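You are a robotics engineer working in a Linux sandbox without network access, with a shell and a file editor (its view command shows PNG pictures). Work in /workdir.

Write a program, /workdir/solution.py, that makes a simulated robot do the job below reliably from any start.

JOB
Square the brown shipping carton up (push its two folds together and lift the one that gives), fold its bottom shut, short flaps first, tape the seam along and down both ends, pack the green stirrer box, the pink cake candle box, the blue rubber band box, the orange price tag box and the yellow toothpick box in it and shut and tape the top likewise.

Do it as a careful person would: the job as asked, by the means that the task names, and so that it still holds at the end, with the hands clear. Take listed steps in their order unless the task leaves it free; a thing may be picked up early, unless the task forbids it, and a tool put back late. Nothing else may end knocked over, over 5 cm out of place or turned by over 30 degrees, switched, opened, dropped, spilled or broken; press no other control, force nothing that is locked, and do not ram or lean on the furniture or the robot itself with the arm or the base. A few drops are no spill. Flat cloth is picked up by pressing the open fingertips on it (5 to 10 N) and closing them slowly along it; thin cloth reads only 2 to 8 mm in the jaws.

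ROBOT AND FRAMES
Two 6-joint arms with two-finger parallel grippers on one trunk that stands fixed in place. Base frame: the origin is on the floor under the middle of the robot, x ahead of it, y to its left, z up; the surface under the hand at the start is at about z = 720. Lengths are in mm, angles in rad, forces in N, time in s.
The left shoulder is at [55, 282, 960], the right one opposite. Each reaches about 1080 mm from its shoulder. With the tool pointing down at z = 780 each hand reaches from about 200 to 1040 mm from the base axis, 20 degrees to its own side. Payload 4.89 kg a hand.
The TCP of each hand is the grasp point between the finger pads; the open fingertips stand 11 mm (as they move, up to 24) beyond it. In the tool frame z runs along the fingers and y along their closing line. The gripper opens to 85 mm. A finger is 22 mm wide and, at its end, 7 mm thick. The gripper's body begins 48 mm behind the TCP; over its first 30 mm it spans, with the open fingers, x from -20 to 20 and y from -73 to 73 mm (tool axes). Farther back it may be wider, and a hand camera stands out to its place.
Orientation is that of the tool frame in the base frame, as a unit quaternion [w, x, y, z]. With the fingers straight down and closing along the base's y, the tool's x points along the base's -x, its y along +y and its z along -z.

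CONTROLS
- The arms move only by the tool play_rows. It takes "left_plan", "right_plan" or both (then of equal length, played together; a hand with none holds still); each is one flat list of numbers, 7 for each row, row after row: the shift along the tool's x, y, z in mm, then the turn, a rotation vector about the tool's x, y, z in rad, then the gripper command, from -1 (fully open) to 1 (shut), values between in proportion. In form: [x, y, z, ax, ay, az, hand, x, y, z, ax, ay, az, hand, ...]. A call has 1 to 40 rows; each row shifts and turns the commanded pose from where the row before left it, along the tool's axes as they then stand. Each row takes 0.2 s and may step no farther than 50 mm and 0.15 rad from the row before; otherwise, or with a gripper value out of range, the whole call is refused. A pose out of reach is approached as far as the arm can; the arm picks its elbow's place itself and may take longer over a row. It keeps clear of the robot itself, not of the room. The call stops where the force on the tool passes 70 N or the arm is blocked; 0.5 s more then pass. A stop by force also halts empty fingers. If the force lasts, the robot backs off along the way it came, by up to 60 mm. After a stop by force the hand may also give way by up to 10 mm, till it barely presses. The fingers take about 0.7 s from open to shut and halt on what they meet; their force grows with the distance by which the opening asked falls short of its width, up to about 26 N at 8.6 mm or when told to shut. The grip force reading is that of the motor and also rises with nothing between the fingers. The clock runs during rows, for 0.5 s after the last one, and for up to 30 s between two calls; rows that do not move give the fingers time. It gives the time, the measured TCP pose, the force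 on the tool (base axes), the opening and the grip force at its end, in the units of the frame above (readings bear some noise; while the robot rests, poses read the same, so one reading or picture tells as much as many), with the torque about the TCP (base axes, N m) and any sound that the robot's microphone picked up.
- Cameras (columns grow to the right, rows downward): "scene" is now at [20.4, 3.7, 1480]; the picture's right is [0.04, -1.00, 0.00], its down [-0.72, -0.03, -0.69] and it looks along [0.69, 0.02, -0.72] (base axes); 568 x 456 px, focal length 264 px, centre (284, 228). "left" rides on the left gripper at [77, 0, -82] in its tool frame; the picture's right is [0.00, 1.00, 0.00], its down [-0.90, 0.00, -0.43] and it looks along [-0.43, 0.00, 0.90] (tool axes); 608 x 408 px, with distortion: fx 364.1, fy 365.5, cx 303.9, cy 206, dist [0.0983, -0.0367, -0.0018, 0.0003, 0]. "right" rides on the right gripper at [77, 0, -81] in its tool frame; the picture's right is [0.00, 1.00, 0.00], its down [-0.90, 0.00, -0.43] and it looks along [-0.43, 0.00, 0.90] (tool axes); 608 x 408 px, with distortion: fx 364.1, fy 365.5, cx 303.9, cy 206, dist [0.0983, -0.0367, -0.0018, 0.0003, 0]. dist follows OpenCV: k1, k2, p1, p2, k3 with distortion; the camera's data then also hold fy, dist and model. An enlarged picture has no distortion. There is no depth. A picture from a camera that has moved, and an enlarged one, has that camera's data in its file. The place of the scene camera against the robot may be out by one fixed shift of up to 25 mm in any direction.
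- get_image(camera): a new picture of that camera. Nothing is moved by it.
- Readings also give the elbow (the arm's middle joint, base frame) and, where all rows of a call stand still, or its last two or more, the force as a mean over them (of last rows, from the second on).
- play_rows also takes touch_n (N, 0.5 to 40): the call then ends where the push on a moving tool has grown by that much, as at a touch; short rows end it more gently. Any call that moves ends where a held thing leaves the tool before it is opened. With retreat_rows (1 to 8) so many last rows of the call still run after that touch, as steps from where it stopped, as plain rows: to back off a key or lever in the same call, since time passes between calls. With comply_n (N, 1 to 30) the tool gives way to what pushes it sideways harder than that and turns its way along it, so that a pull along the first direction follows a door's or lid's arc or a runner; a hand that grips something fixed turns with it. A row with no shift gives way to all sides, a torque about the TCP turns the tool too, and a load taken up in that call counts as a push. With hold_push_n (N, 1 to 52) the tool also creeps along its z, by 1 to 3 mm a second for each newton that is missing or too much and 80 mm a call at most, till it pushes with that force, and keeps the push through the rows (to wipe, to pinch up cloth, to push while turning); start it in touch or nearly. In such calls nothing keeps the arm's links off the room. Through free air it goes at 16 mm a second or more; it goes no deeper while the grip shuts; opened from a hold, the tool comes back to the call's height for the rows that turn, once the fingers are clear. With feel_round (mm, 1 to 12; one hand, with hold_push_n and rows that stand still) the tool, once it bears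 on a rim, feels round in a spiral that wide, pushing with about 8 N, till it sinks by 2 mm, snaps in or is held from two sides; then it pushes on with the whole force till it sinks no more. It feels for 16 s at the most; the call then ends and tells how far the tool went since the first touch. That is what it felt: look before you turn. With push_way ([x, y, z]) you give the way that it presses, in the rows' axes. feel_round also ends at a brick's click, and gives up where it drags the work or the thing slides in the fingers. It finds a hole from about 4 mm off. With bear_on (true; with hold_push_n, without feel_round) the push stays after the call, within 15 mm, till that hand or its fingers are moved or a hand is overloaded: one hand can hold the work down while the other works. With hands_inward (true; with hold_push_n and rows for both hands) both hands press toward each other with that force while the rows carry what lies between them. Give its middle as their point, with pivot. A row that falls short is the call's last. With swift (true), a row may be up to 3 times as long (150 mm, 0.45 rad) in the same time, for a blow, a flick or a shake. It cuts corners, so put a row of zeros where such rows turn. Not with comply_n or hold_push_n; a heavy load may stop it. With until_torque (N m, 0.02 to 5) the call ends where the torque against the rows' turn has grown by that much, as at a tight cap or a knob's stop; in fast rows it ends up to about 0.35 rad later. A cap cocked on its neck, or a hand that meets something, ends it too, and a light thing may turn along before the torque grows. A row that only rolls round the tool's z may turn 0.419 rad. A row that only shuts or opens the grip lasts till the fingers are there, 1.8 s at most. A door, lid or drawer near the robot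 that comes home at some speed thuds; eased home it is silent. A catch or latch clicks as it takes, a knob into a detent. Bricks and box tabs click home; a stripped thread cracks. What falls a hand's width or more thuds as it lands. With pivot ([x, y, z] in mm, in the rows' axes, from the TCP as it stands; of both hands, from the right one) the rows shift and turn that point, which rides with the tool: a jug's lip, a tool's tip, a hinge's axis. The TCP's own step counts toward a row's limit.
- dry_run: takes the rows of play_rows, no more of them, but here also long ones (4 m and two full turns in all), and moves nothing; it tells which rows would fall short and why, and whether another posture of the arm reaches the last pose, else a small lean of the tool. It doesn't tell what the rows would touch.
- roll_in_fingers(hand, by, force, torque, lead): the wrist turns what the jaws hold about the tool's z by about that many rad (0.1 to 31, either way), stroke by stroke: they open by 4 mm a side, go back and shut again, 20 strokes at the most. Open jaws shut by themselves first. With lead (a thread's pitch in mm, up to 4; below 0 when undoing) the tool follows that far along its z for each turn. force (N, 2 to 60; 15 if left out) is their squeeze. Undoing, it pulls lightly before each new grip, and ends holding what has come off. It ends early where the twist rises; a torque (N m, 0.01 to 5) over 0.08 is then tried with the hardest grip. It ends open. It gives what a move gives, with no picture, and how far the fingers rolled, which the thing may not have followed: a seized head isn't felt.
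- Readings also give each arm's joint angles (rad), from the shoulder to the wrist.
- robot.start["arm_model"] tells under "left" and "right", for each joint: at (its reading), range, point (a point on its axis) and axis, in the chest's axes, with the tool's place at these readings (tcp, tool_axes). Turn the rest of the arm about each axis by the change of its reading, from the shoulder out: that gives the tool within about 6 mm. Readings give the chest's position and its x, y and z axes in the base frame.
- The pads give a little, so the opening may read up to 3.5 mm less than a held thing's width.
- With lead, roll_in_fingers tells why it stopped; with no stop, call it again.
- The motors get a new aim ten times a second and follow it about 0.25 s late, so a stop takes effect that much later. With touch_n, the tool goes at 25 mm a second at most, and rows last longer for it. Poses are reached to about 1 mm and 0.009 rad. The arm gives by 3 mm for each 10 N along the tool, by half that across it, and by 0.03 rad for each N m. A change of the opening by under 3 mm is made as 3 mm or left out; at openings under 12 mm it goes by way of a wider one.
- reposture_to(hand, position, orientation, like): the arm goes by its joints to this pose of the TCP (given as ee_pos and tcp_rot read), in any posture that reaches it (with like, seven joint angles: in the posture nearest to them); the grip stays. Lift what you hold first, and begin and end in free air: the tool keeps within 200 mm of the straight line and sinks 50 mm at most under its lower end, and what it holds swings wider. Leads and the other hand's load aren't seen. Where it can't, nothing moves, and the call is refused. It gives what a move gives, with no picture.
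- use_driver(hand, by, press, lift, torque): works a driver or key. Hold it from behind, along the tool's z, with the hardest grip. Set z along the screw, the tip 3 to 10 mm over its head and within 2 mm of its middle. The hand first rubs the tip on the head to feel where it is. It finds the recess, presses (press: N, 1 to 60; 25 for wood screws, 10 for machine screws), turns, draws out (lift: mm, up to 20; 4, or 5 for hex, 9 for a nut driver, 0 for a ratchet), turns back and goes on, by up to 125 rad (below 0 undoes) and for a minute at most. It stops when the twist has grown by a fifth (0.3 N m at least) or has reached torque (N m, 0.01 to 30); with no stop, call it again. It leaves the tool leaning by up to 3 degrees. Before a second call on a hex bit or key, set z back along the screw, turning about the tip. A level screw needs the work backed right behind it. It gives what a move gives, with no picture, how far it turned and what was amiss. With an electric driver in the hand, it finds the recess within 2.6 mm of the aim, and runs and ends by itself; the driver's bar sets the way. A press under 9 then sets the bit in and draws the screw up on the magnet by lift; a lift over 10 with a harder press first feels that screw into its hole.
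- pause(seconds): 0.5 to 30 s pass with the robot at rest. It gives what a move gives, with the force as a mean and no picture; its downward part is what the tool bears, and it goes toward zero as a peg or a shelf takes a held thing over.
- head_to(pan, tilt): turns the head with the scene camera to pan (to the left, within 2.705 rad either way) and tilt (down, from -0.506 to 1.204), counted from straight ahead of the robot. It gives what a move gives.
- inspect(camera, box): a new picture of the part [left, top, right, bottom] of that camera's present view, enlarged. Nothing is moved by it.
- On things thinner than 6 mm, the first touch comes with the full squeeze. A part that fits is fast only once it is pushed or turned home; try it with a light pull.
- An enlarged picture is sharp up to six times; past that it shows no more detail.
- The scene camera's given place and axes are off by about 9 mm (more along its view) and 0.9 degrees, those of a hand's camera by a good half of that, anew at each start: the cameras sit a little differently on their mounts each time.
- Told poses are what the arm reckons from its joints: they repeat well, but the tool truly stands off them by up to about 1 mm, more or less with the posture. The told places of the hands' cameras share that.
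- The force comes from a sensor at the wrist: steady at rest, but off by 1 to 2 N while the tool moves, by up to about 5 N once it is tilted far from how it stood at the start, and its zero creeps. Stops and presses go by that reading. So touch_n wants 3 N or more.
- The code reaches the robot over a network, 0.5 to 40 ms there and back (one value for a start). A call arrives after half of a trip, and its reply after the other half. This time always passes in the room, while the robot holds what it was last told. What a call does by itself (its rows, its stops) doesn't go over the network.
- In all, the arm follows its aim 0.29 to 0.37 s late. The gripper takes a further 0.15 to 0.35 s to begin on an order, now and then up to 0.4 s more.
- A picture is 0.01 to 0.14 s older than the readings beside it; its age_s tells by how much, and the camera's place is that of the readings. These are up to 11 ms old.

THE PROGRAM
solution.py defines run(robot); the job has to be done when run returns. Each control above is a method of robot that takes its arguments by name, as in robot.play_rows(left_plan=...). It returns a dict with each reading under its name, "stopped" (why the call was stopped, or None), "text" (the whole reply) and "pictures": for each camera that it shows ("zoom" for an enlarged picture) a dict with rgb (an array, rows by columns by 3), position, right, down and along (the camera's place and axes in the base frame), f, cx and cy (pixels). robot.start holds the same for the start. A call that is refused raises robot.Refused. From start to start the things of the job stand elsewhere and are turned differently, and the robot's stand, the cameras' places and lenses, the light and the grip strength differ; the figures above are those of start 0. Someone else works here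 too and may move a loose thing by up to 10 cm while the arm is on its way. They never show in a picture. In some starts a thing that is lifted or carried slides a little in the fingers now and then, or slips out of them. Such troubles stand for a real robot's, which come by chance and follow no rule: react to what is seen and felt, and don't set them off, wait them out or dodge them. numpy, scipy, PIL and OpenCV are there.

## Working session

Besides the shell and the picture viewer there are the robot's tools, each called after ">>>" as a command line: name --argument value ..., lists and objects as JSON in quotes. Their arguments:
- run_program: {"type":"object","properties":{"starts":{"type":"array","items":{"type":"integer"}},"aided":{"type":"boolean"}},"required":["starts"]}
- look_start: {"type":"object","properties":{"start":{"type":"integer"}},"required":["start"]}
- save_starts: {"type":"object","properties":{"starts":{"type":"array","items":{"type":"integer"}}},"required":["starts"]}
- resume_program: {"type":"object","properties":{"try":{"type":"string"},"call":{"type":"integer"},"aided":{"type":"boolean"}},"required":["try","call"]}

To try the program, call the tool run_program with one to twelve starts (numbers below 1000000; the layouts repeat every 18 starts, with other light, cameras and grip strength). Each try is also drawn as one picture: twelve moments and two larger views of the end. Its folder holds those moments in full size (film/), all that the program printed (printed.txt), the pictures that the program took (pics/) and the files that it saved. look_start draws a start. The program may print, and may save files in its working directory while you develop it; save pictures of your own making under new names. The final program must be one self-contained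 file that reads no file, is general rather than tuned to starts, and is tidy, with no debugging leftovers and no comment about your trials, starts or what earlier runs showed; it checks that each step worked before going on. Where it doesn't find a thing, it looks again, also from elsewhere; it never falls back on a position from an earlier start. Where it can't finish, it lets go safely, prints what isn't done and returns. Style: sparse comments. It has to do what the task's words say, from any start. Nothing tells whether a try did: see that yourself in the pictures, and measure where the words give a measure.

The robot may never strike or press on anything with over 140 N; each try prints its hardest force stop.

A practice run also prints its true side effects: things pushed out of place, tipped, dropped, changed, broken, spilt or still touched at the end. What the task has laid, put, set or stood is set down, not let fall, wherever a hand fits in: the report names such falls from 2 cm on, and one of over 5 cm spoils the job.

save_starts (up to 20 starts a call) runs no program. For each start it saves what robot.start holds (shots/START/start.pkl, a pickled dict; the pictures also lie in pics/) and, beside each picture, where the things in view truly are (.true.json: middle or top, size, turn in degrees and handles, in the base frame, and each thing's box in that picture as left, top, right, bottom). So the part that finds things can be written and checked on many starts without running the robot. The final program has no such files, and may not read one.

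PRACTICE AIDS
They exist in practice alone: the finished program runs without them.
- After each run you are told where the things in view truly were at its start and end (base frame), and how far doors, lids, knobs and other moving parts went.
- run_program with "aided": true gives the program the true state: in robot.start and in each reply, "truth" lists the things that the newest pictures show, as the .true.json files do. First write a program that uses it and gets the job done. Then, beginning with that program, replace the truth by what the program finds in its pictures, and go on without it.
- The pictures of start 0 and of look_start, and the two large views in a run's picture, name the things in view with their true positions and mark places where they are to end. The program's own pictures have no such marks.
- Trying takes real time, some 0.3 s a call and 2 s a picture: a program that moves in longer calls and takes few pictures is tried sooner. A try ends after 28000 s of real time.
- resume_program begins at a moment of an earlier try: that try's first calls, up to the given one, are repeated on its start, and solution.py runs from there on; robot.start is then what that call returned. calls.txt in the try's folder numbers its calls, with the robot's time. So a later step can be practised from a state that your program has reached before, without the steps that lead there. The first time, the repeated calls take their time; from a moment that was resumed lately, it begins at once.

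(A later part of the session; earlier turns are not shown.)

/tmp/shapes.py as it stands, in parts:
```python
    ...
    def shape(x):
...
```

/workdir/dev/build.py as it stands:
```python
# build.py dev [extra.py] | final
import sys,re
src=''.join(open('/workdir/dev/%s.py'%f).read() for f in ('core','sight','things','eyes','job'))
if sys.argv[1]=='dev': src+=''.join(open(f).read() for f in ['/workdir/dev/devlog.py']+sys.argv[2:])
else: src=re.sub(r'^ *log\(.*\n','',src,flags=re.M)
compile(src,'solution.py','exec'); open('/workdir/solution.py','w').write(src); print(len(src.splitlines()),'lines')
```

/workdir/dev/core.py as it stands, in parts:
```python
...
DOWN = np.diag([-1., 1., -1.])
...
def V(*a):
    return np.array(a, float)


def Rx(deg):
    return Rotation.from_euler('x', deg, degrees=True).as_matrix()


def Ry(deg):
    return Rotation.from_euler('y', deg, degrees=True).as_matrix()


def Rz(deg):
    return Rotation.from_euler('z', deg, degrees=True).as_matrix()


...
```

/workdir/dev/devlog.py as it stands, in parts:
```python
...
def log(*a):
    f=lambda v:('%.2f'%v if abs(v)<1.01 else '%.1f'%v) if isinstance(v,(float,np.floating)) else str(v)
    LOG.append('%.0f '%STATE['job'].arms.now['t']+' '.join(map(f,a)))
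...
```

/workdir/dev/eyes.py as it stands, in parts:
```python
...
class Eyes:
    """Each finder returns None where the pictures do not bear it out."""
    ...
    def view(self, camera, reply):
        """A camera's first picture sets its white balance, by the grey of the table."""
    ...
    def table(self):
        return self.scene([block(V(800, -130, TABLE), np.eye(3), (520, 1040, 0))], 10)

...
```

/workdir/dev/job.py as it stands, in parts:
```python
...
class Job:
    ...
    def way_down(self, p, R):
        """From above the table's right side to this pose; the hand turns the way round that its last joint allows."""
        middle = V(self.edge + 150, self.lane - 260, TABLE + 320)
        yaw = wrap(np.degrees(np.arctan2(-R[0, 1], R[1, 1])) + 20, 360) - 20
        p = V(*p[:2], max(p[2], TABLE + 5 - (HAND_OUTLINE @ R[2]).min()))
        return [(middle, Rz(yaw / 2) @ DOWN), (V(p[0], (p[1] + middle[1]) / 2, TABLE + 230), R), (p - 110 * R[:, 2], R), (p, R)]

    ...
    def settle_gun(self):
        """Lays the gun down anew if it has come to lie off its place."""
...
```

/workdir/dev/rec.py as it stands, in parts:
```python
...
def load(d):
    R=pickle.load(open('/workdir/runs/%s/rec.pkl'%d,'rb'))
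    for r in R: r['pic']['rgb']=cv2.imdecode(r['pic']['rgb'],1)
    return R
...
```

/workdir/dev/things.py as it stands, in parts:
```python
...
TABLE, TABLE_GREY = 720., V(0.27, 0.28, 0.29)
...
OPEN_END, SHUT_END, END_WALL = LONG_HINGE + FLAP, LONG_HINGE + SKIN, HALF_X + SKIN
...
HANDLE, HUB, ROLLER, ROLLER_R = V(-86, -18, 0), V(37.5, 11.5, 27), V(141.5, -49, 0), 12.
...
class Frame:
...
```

View /workdir/runs/074_start8008/film.png

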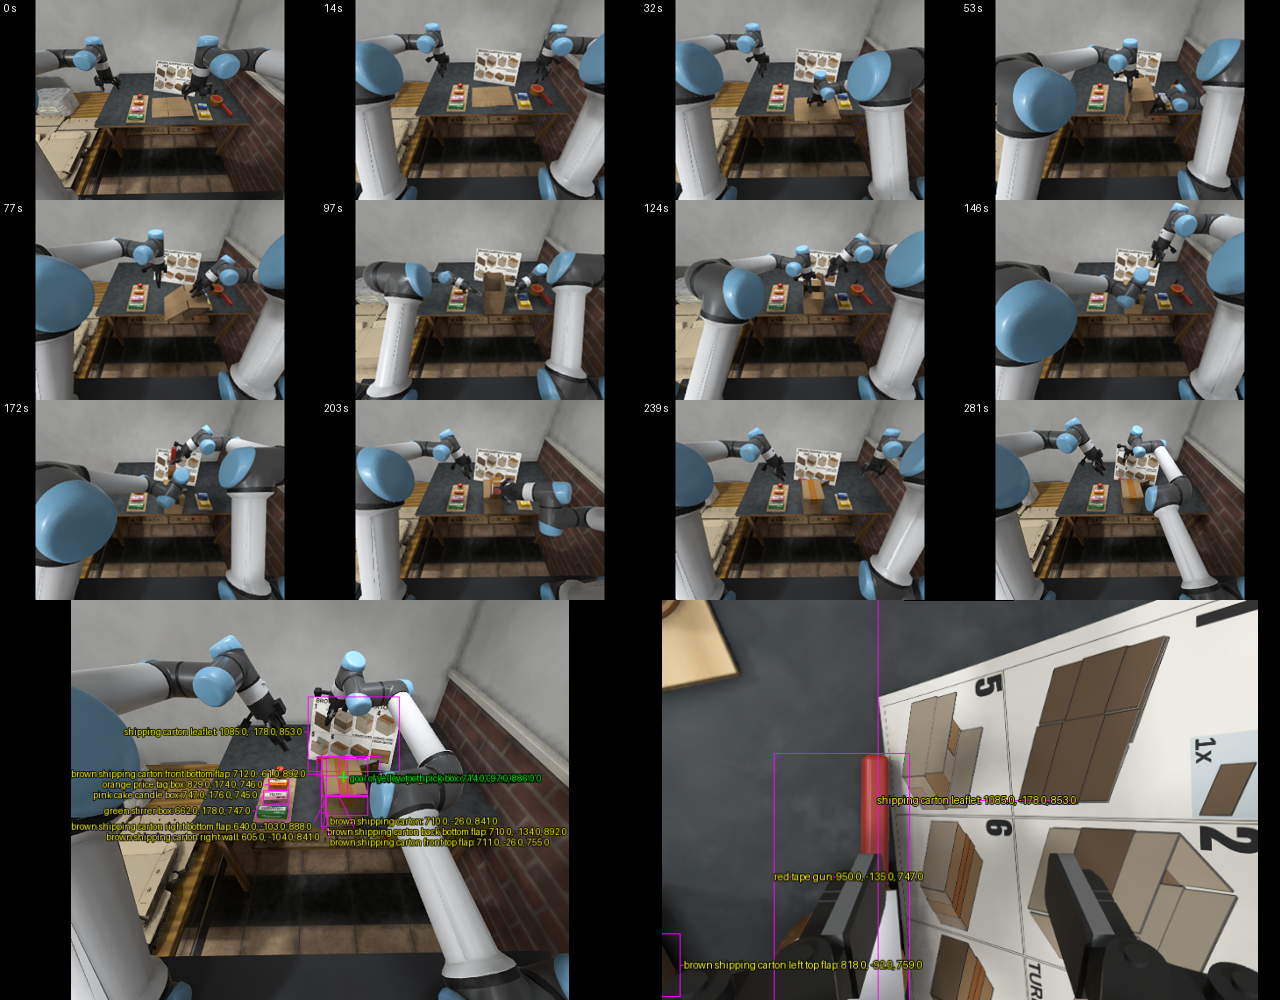

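```bash
cd /workdir; python3 - <<'EOF'
import cv2,glob,numpy as np
ims=[cv2.resize(cv2.imread(f),None,fx=0.6,fy=0.6) for f in sorted(glob.glob('runs/074_start8009/film/*.png'))[-3:]]
h=min(i.shape[0] for i in ims); cv2.imwrite('/tmp/m.png',np.hstack([i[:h] for i in ims]))
src=''.join(open('/workdir/dev/%s.py'%f).read() for f in ('core','sight','things','eyes','job')); exec(src)
import re,pickle
nums=lambda l:[float(v) for v in re.findall(r'-?\d+\.?\d*',l)]
for run,x,(q,back,turn,lean,aside) in (('8008',(1000.7,-61.5,740.3,-111.6,-3.2,177.8),(2,85,0,-25,20)),('8009',(873.6,-91.7,747.2,-161.3,-1.4,-1.8),(0,85,0,-5,-20))):
    L=open('runs/074_start%s/log.txt'%run).read().splitlines()
    j=Job.__new__(Job); s=nums([l for l in L if ' survey ' in l][0]); j.edge,j.lane=s[1:3]
    s=nums([l for l in L if 'gun at' in l][0]); pl=Frame(s[1:4],s[4])
    g=Frame(Frame(x[:3],*x[3:])(*-HANDLE),*x[3:]); axes=Rx(-90*q)@Ry(-lean)@Rz(turn)@DOWN
    for w in (j.way_down(g(-back,-18,0),g.R@Rx(aside)@axes), j.way_down(pl(-back,-18,0),pl.R@axes)):
        print(run,[(p.round().tolist(),int(np.linalg.norm(p-242*R[:,2]-V(60,-420,960)))) for p,R in w])
import sys; sys.path.insert(0,'dev')
st=pickle.load(open(glob.glob('shots/*/start.pkl')[0],'rb')); m=st['arm_model']['right']; print(np.round(m['point']),np.round(m['axis'],2),np.round(m['range'],2),m['tcp'])
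EOF
sed -n 1,8p dev/kin.py | head -3; tail -14 runs/074_start8009/calls.txt | tr '\n' ';'
```

```text
8008 [([748.0, -372.0, 1040.0], 761), ([1000.0, -217.0, 950.0], 880), ([957.0, -89.0, 856.0], 853), ([1000.0, -62.0, 759.0], 895)]
8008 [([748.0, -372.0, 1040.0], 761), ([724.0, -472.0, 950.0], 799), ([770.0, -565.0, 773.0], 915), ([724.0, -572.0, 872.0], 834)]
8009 [([748.0, -320.0, 1040.0], 766), ([873.0, -206.0, 950.0], 862), ([879.0, -133.0, 861.0], 865), ([873.0, -92.0, 759.0], 860)]
8009 [([748.0, -320.0, 1040.0], 766), ([728.0, -419.0, 950.0], 726), ([738.0, -517.0, 859.0], 718), ([728.0, -519.0, 749.0], 696)]
[[  60. -420.    0.]
 [  41. -283.    0.]
 [  41. -283.    0.]
 [ 117. -405.  421.]
 [ 474. -355.  269.]
 [ 457. -229.  269.]
 [ 556. -215.  169.]] [[ 0.    0.    1.  ]
 [-0.14  0.99  0.  ]
 [ 0.    0.    0.  ]
 [-0.14  0.99  0.  ]
 [ 0.14 -0.99  0.  ]
 [-0.99 -0.14 -0.  ]
 [ 0.    0.   -1.  ]] [[-2.97  2.97]
 [-1.66  1.95]
 [ 0.    0.  ]
 [ 0.03  2.86]
 [-1.15  4.76]
 [-2.97  2.97]
 [-3.05  3.05]] [556.1, -215.2, 26.9]
class Arm:
    def __init__(s,model,chest):
        k=[0,1,3,4,5,6]
171 267.6 s play_rows;172 270.5 s play_rows;173 271.9 s play_rows;174 273.3 s play_rows;175 278.6 s play_rows;176 280.5 s play_rows;177 281.4 s play_rows;178 282.2 s play_rows;179 287.2 s play_rows;180 288.7 s play_rows;181 289.7 s pause;182 289.7 s get_image;183 292.8 s play_rows;184 292.8 s inspect;
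```

View /tmp/m.png

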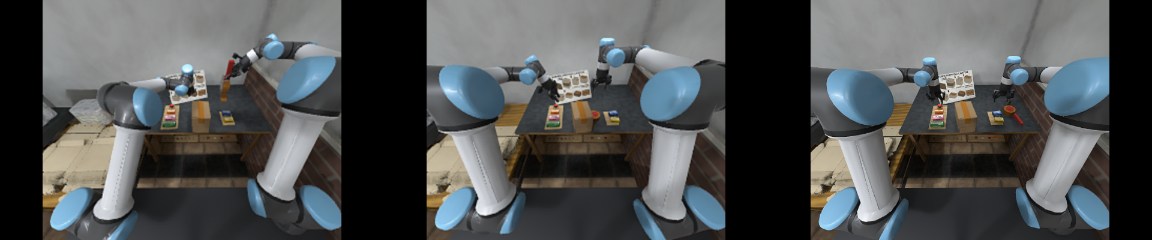

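```bash
cd /workdir; cat > dev/mkres.py <<'EOF'
# mkres.py RUNDIR : probe that restores the job's state after the injected drop and goes on with settle_gun
import sys,re as _re; sys.path.insert(0,'/workdir/dev'); import rec
src=''.join(open('/workdir/dev/%s.py'%f).read() for f in ('core','sight','things','eyes','job')); exec(src)
out='STATES=[]\n'
for d in sys.argv[1:]:
    R=rec.load(d); e=Eyes.__new__(Eyes); e.gain={}; e.fix={c:np.zeros(6) for c in ('scene','left','right')}
    for c in e.fix: e.view(c,{'pictures':{c:next(r for r in R if r['cam']==c)['pic']}})
    fix={c:[r for r in R if r['cam']==c][-1]['fix'].tolist() for c in e.fix}
    L=open('/workdir/runs/%s/log.txt'%d).read().splitlines(); L=L[:next(i for i,l in enumerate(L) if 'DROPPED' in l)+1]
    nums=lambda l:[float(v) for v in _re.findall(r'-?\d+\.?\d*',l)]
    s=nums([l for l in L if ' survey ' in l][0]); g=nums([l for l in L if 'gun at' in l][0]); b=nums([l for l in L if ' carton ' in l][-1])
    t=nums(L[-1])[0]; call=next(l for l in open('/workdir/runs/%s/calls.txt'%d) if l.split()[0].isdigit() and float(l.split()[1])>t+1.5)
    print(d,'resume at',call.strip())
    out+='STATES.append(%r)\n'%dict(t=float(call.split()[1]),fix=fix,gain={c:np.array(v).tolist() for c,v in e.gain.items()},edge=s[1],lane=s[2],gun=g[1:5],box=b[1:4])
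out+='''
NOTES=False
def MAIN(robot):
    S=min(STATES,key=lambda s:abs(s['t']-robot.start['t'])); job=Job(robot); e=job.eyes
    for c in e.fix: e.fix[c][:]=S['fix'][c]; e.gain[c]=np.array(S['gain'][c])
    job.edge,job.lane=S['edge'],S['lane']; job.gun=job.gun_place=Frame(S['gun'][:3],S['gun'][3]); job.box=Frame((*S['box'][:2],TABLE+OPEN_END),S['box'][2])
    job.settle_gun(); e.table(); print('settled')
'''
open('/tmp/res.py','w').write(out)
EOF
python3 dev/mkres.py 073_start8011 073_start8003; python3 dev/build.py dev /tmp/res.py
```

```text
073_start8011 resume at 148 240.7 s play_rows
073_start8003 resume at 103 168.5 s play_rows
1734 lines
```

>>> resume_program --try "runs/073_start8011" --call 148 --aided true

```text
start 8011: the program ran to its end; ended at 375 s after 79 calls; force stops 0; side effects: none; picture: runs/075_start8011/film.png
truly, at the start (base frame, mm): brown shipping carton middle [808.0, -48.0, 722.0], turned -91.0 degrees; green stirrer box middle [722.0, 189.0, 747.0], turned -95.0 degrees; brown shipping carton inside top [764.0, -47.0, 793.0], turned -91.0 degrees; pink cake candle box middle [807.0, 184.0, 745.0], turned -89.0 degrees; blue rubber band box middle [836.0, -373.0, 749.0], turned -100.0 degrees; orange price tag box middle [950.0, 115.0, 746.0], turned 2.0 degrees; yellow toothpick box middle [747.0, -362.0, 747.0], turned -94.0 degrees; brown shipping carton right bottom flap middle [723.0, -222.0, 724.0], turned to -0.0 degrees (shut 90.0, open 0.0); short goods board middle [795.0, -368.0, 726.0], turned -97.0 degrees; brown shipping carton back bottom flap middle [719.0, -186.0, 731.0], turned to 0.0 degrees (shut 90.0, open 0.0); brown shipping carton back wall middle [806.0, -188.0, 731.0],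 turned to 178.0 degrees (shut 90.0, open 0.0); brown shipping carton back top flap middle [892.0, -190.0, 731.0], turned to 0.0 degrees (shut 90.0, open 0.0); red tape gun middle [843.0, -517.0, 749.0], turned 3.0 degrees; brown shipping carton left bottom flap middle [727.0, -11.0, 728.0], turned to 0.0 degrees (shut 90.0, open 0.0); brown shipping carton front bottom flap middle [722.0, -47.0, 722.0], turned to 0.0 degrees (shut 90.0, open 0.0); brown shipping carton left wall middle [809.0, -13.0, 728.0], turned to 2.0 degrees (shut 90.0, open 0.0)
truly, at the end (base frame, mm): brown shipping carton middle [736.0, 10.0, 841.0], turned -160.0 degrees; green stirrer box middle [722.0, 189.0, 747.0], turned -95.0 degrees; brown shipping carton inside top [761.0, -58.0, 886.0], turned -160.0 degrees; pink cake candle box middle [807.0, 184.0, 745.0], turned -89.0 degrees; blue rubber band box middle [796.0, -385.0, 749.0], turned -80.0 degrees; orange price tag box middle [950.0, 115.0, 746.0], turned 2.0 degrees; yellow toothpick box middle [743.0, -362.0, 747.0], turned -91.0 degrees; brown shipping carton front bottom flap middle [748.0, -24.0, 892.0], turned to 90.3 degrees (shut 90.0, open 0.0); brown shipping carton left bottom flap middle [824.0, -33.0, 888.0], turned to 90.0 degrees (shut 90.0, open 0.0); brown shipping carton right bottom flap middle [692.0, -85.0, 888.0], turned to 90.0 degrees (shut 90.0, open 0.0); brown shipping carton back bottom flap middle [767.0, -94.0, 892.0], turned to 90.2 degrees (shut 90.0, open 0.0); red tape gun middle [844.0, -518.0, 749.0], turned 3.0 degrees; brown shipping carton left wall middle [858.0, -22.0, 841.0], turned to 87.2 degrees (shut 90.0, open 0.0); short goods board middle [795.0, -368.0, 726.0], turned -97.0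 degrees; brown shipping carton front top flap middle [736.0, 9.0, 755.0], turned to 1.5 degrees (shut 90.0, open 0.0); brown shipping carton right wall middle [658.0, -96.0, 841.0], turned to 87.2 degrees (shut 90.0, open 0.0)
truly, parts that move: brown shipping carton right bottom flap turns from 90 (shut) to 0 (open) degrees: -0 at the start, -0 to 90.9 on the way, 90 at the end; brown shipping carton back bottom flap turns from 90 (shut) to 0 (open) degrees: 0 at the start, 0 to 90.4 on the way, 90.2 at the end; brown shipping carton back wall turns from 90 (shut) to 0 (open) degrees: 178 at the start, 45 to 178 on the way, 92.8 at the end; brown shipping carton back top flap turns from 90 (shut) to 0 (open) degrees: 0 at the start, 0 to 2.9 on the way, 0.5 at the end; brown shipping carton left bottom flap turns from 90 (shut) to 0 (open) degrees: 0 at the start, 0 to 92.4 on the way, 90 at the end; brown shipping carton front bottom flap turns from 90 (shut) to 0 (open) degrees: 0 at the start, 0 to 90.3 on the way, 90.3 at the end; brown shipping carton left wall turns from 90 (shut) to 0 (open) degrees: 2 at the start, 2 to 135 on the way, 87.2 at the end; brown shipping carton left top flap turns from 90 (shut) to 0 (open) degrees: 0 at the start, 0 to 0 on the way, 0 at the end
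settled
```

>>> resume_program --try "runs/073_start8003" --call 103 --aided true

```text
start 8003: the program ran to its end; ended at 194 s after 25 calls; force stops 0; side effects: order carton back bottom is still touched; order carton front bottom is still touched; picture: runs/076_start8003/film.png
truly, at the start (base frame, mm): green stirrer box middle [672.0, 233.0, 747.0], turned -99.0 degrees; brown shipping carton inside top [735.0, 2.0, 793.0], turned -90.0 degrees; pink cake candle box middle [756.0, 223.0, 745.0], turned -93.0 degrees; blue rubber band box middle [810.0, -313.0, 749.0], turned -100.0 degrees; orange price tag box middle [861.0, 296.0, 744.0], turned -93.0 degrees; yellow toothpick box middle [721.0, -302.0, 747.0], turned -94.0 degrees; short goods board middle [768.0, -308.0, 726.0], turned -97.0 degrees; brown shipping carton right bottom flap middle [698.0, -173.0, 724.0], turned to -0.0 degrees (shut 90.0, open 0.0); brown shipping carton right wall middle [780.0, -173.0, 724.0], turned to 2.0 degrees (shut 90.0, open 0.0); brown shipping carton back bottom flap middle [694.0, -138.0, 731.0], turned to 0.0 degrees (shut 90.0, open 0.0); brown shipping carton back wall middle [780.0, -138.0, 731.0], turned to 178.0 degrees (shut 90.0, open 0.0); brown shipping carton right top flap middle [862.0, -173.0, 724.0], turned to -0.0 degrees (shut 90.0, open 0.0); red tape gun middle [808.0, -478.0, 749.0], turned 11.0 degrees; brown shipping carton back top flap middle [866.0, -138.0, 731.0], turned to 0.0 degrees (shut 90.0, open 0.0); lid front flap middle [431.0, 642.0, 644.0], turned to 16.5 degrees (shut 74.0, open 0.0); lid front flap middle [432.0, 640.0, 639.0], turned to 9.6 degrees (shut 74.0, open 0.0)
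truly, at the end (base frame, mm): green stirrer box middle [672.0, 233.0, 747.0], turned -99.0 degrees; brown shipping carton inside top [707.0, -56.0, 886.0], turned 180.0 degrees; pink cake candle box middle [756.0, 223.0, 745.0], turned -93.0 degrees; blue rubber band box middle [810.0, -314.0, 749.0], turned -100.0 degrees; orange price tag box middle [861.0, 296.0, 744.0], turned -93.0 degrees; yellow toothpick box middle [641.0, -285.0, 741.0], turned -6.0 degrees; brown shipping carton right bottom flap middle [633.0, -57.0, 888.0], turned to 89.7 degrees (shut 90.0, open 0.0); brown shipping carton right wall middle [597.0, -55.0, 841.0], turned to 87.2 degrees (shut 90.0, open 0.0); brown shipping carton back bottom flap middle [700.0, -92.0, 892.0], turned to 90.0 degrees (shut 90.0, open 0.0); brown shipping carton front bottom flap middle [707.0, -20.0, 892.0], turned to 90.0 degrees (shut 90.0, open 0.0); brown shipping carton back wall middle [700.0, -127.0, 841.0], turned to 92.8 degrees (shut 90.0, open 0.0); brown shipping carton left bottom flap middle [775.0, -54.0, 888.0], turned to 89.7 degrees (shut 90.0, open 0.0); brown shipping carton right top flap middle [597.0, -55.0, 759.0], turned to 0.3 degrees (shut 90.0, open 0.0); brown shipping carton back top flap middle [700.0, -127.0, 755.0], turned to 0.5 degrees (shut 90.0, open 0.0); brown shipping carton left wall middle [811.0, -56.0, 841.0], turned to 87.2 degrees (shut 90.0, open 0.0); red tape gun middle [773.0, -180.0, 749.0], turned -143.0 degrees
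truly, parts that move: brown shipping carton right bottom flap turns from 90 (shut) to 0 (open) degrees: -0 at the start, -0 to 91 on the way, 89.7 at the end; brown shipping carton right wall turns from 90 (shut) to 0 (open) degrees: 2 at the start, 2 to 135 on the way, 87.2 at the end; brown shipping carton back bottom flap turns from 90 (shut) to 0 (open) degrees: 0 at the start, 0 to 90.4 on the way, 90 at the end; brown shipping carton back wall turns from 90 (shut) to 0 (open) degrees: 178 at the start, 45 to 178 on the way, 92.8 at the end; brown shipping carton right top flap turns from 90 (shut) to 0 (open) degrees: -0 at the start, -0 to 0.4 on the way, 0.3 at the end; brown shipping carton back top flap turns from 90 (shut) to 0 (open) degrees: 0 at the start, 0 to 2.5 on the way, 0.5 at the end; lid front flap turns from 74 (shut) to 0 (open) degrees: 16.5 at the start, 16.5 to 16.5 on the way, 16.5 at the end; lid front flap turns from 74 (shut) to 0 (open) degrees: 9.6 at the start, 9.6 to 9.6 on the way, 9.6 at the end
ution.py", line 1209, in see_gun
    self.fetch_gun()
    ~~~~~~~~~~~~~~^^
  File "solution.py", line 1267, in fetch_gun
    there, home = self.ways_to_fetch(self.find_gun())
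                  ~~~~~~~~~~~~~~~~~~^^^^^^^^^^^^^^^^^
  File "solution.py", line 1261, in ways_to_fetch
    raise Trouble('the tape gun fell and lies out of reach')
<run_path>.Trouble: the tape gun fell and lies out of reach
```

```bash
cd /workdir && ls dev dev/old && wc -l dev/core.py dev/sight.py dev/things.py dev/eyes.py dev/job.py && cat dev/build.py && ls runs | tail -20
```

```text
dev:
TR.pkl
base.py
build.py
cam.py
check.py
core.py
devlog.py
draw.py
ds.py
e.py
e_flaps.py
e_flip.py
e_sq.py
ends.py
ends2.py
eyes.py
fake.py
job.py
kin.py
l.sh
last.sh
main.py
margins.py
mkres.py
mont.py
off.py
old
pic.py
probe.py
rec.py
sight.py
starts.py
sub.py
tall.py
tc.py
tcal.py
tf.py
tg.py
tg2.py
things.py
truth.py
tt.py
tw.py
vt.py
x1.py
x10.py
x11.py
x12.py
x13.py
x14.py
x15.py
x2.py
x3.py
x4.py
x5.py
x6.py
x7.py
x8.py
x9.py

dev/old:
aided027.py
check.py
core.py
core_d.py
dev_c.py
eyes_a.py
eyes_d.py
final_a.py
final_b.py
final_c.py
final_d.py
fix_a.pkl
job.py
job_a.py
job_d.py
main.py
sight_a.py
things_a.py
things_d.py
truth.py
  189 dev/core.py
  211 dev/sight.py
   90 dev/things.py
  301 dev/eyes.py
  888 dev/job.py
 1679 total
# build.py dev [extra.py] | final
import sys,re
src=''.join(open('/workdir/dev/%s.py'%f).read() for f in ('core','sight','things','eyes','job'))
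if sys.argv[1]=='dev': src+=''.join(open(f).read() for f in ['/workdir/dev/devlog.py']+sys.argv[2:])
else: src=re.sub(r'^ *log\(.*\n','',src,flags=re.M)
compile(src,'solution.py','exec'); open('/workdir/solution.py','w').write(src); print(len(src.splitlines()),'lines')
072_start9115
072_start9134
072_start9153
072_start9172
072_start9191
072_start9210
073_start8003
073_start8004
073_start8005
073_start8008
073_start8009
073_start8011
074_start8003
074_start8004
074_start8008
074_start8009
074_start8010
074_start8011
075_start8011
076_start8003
```

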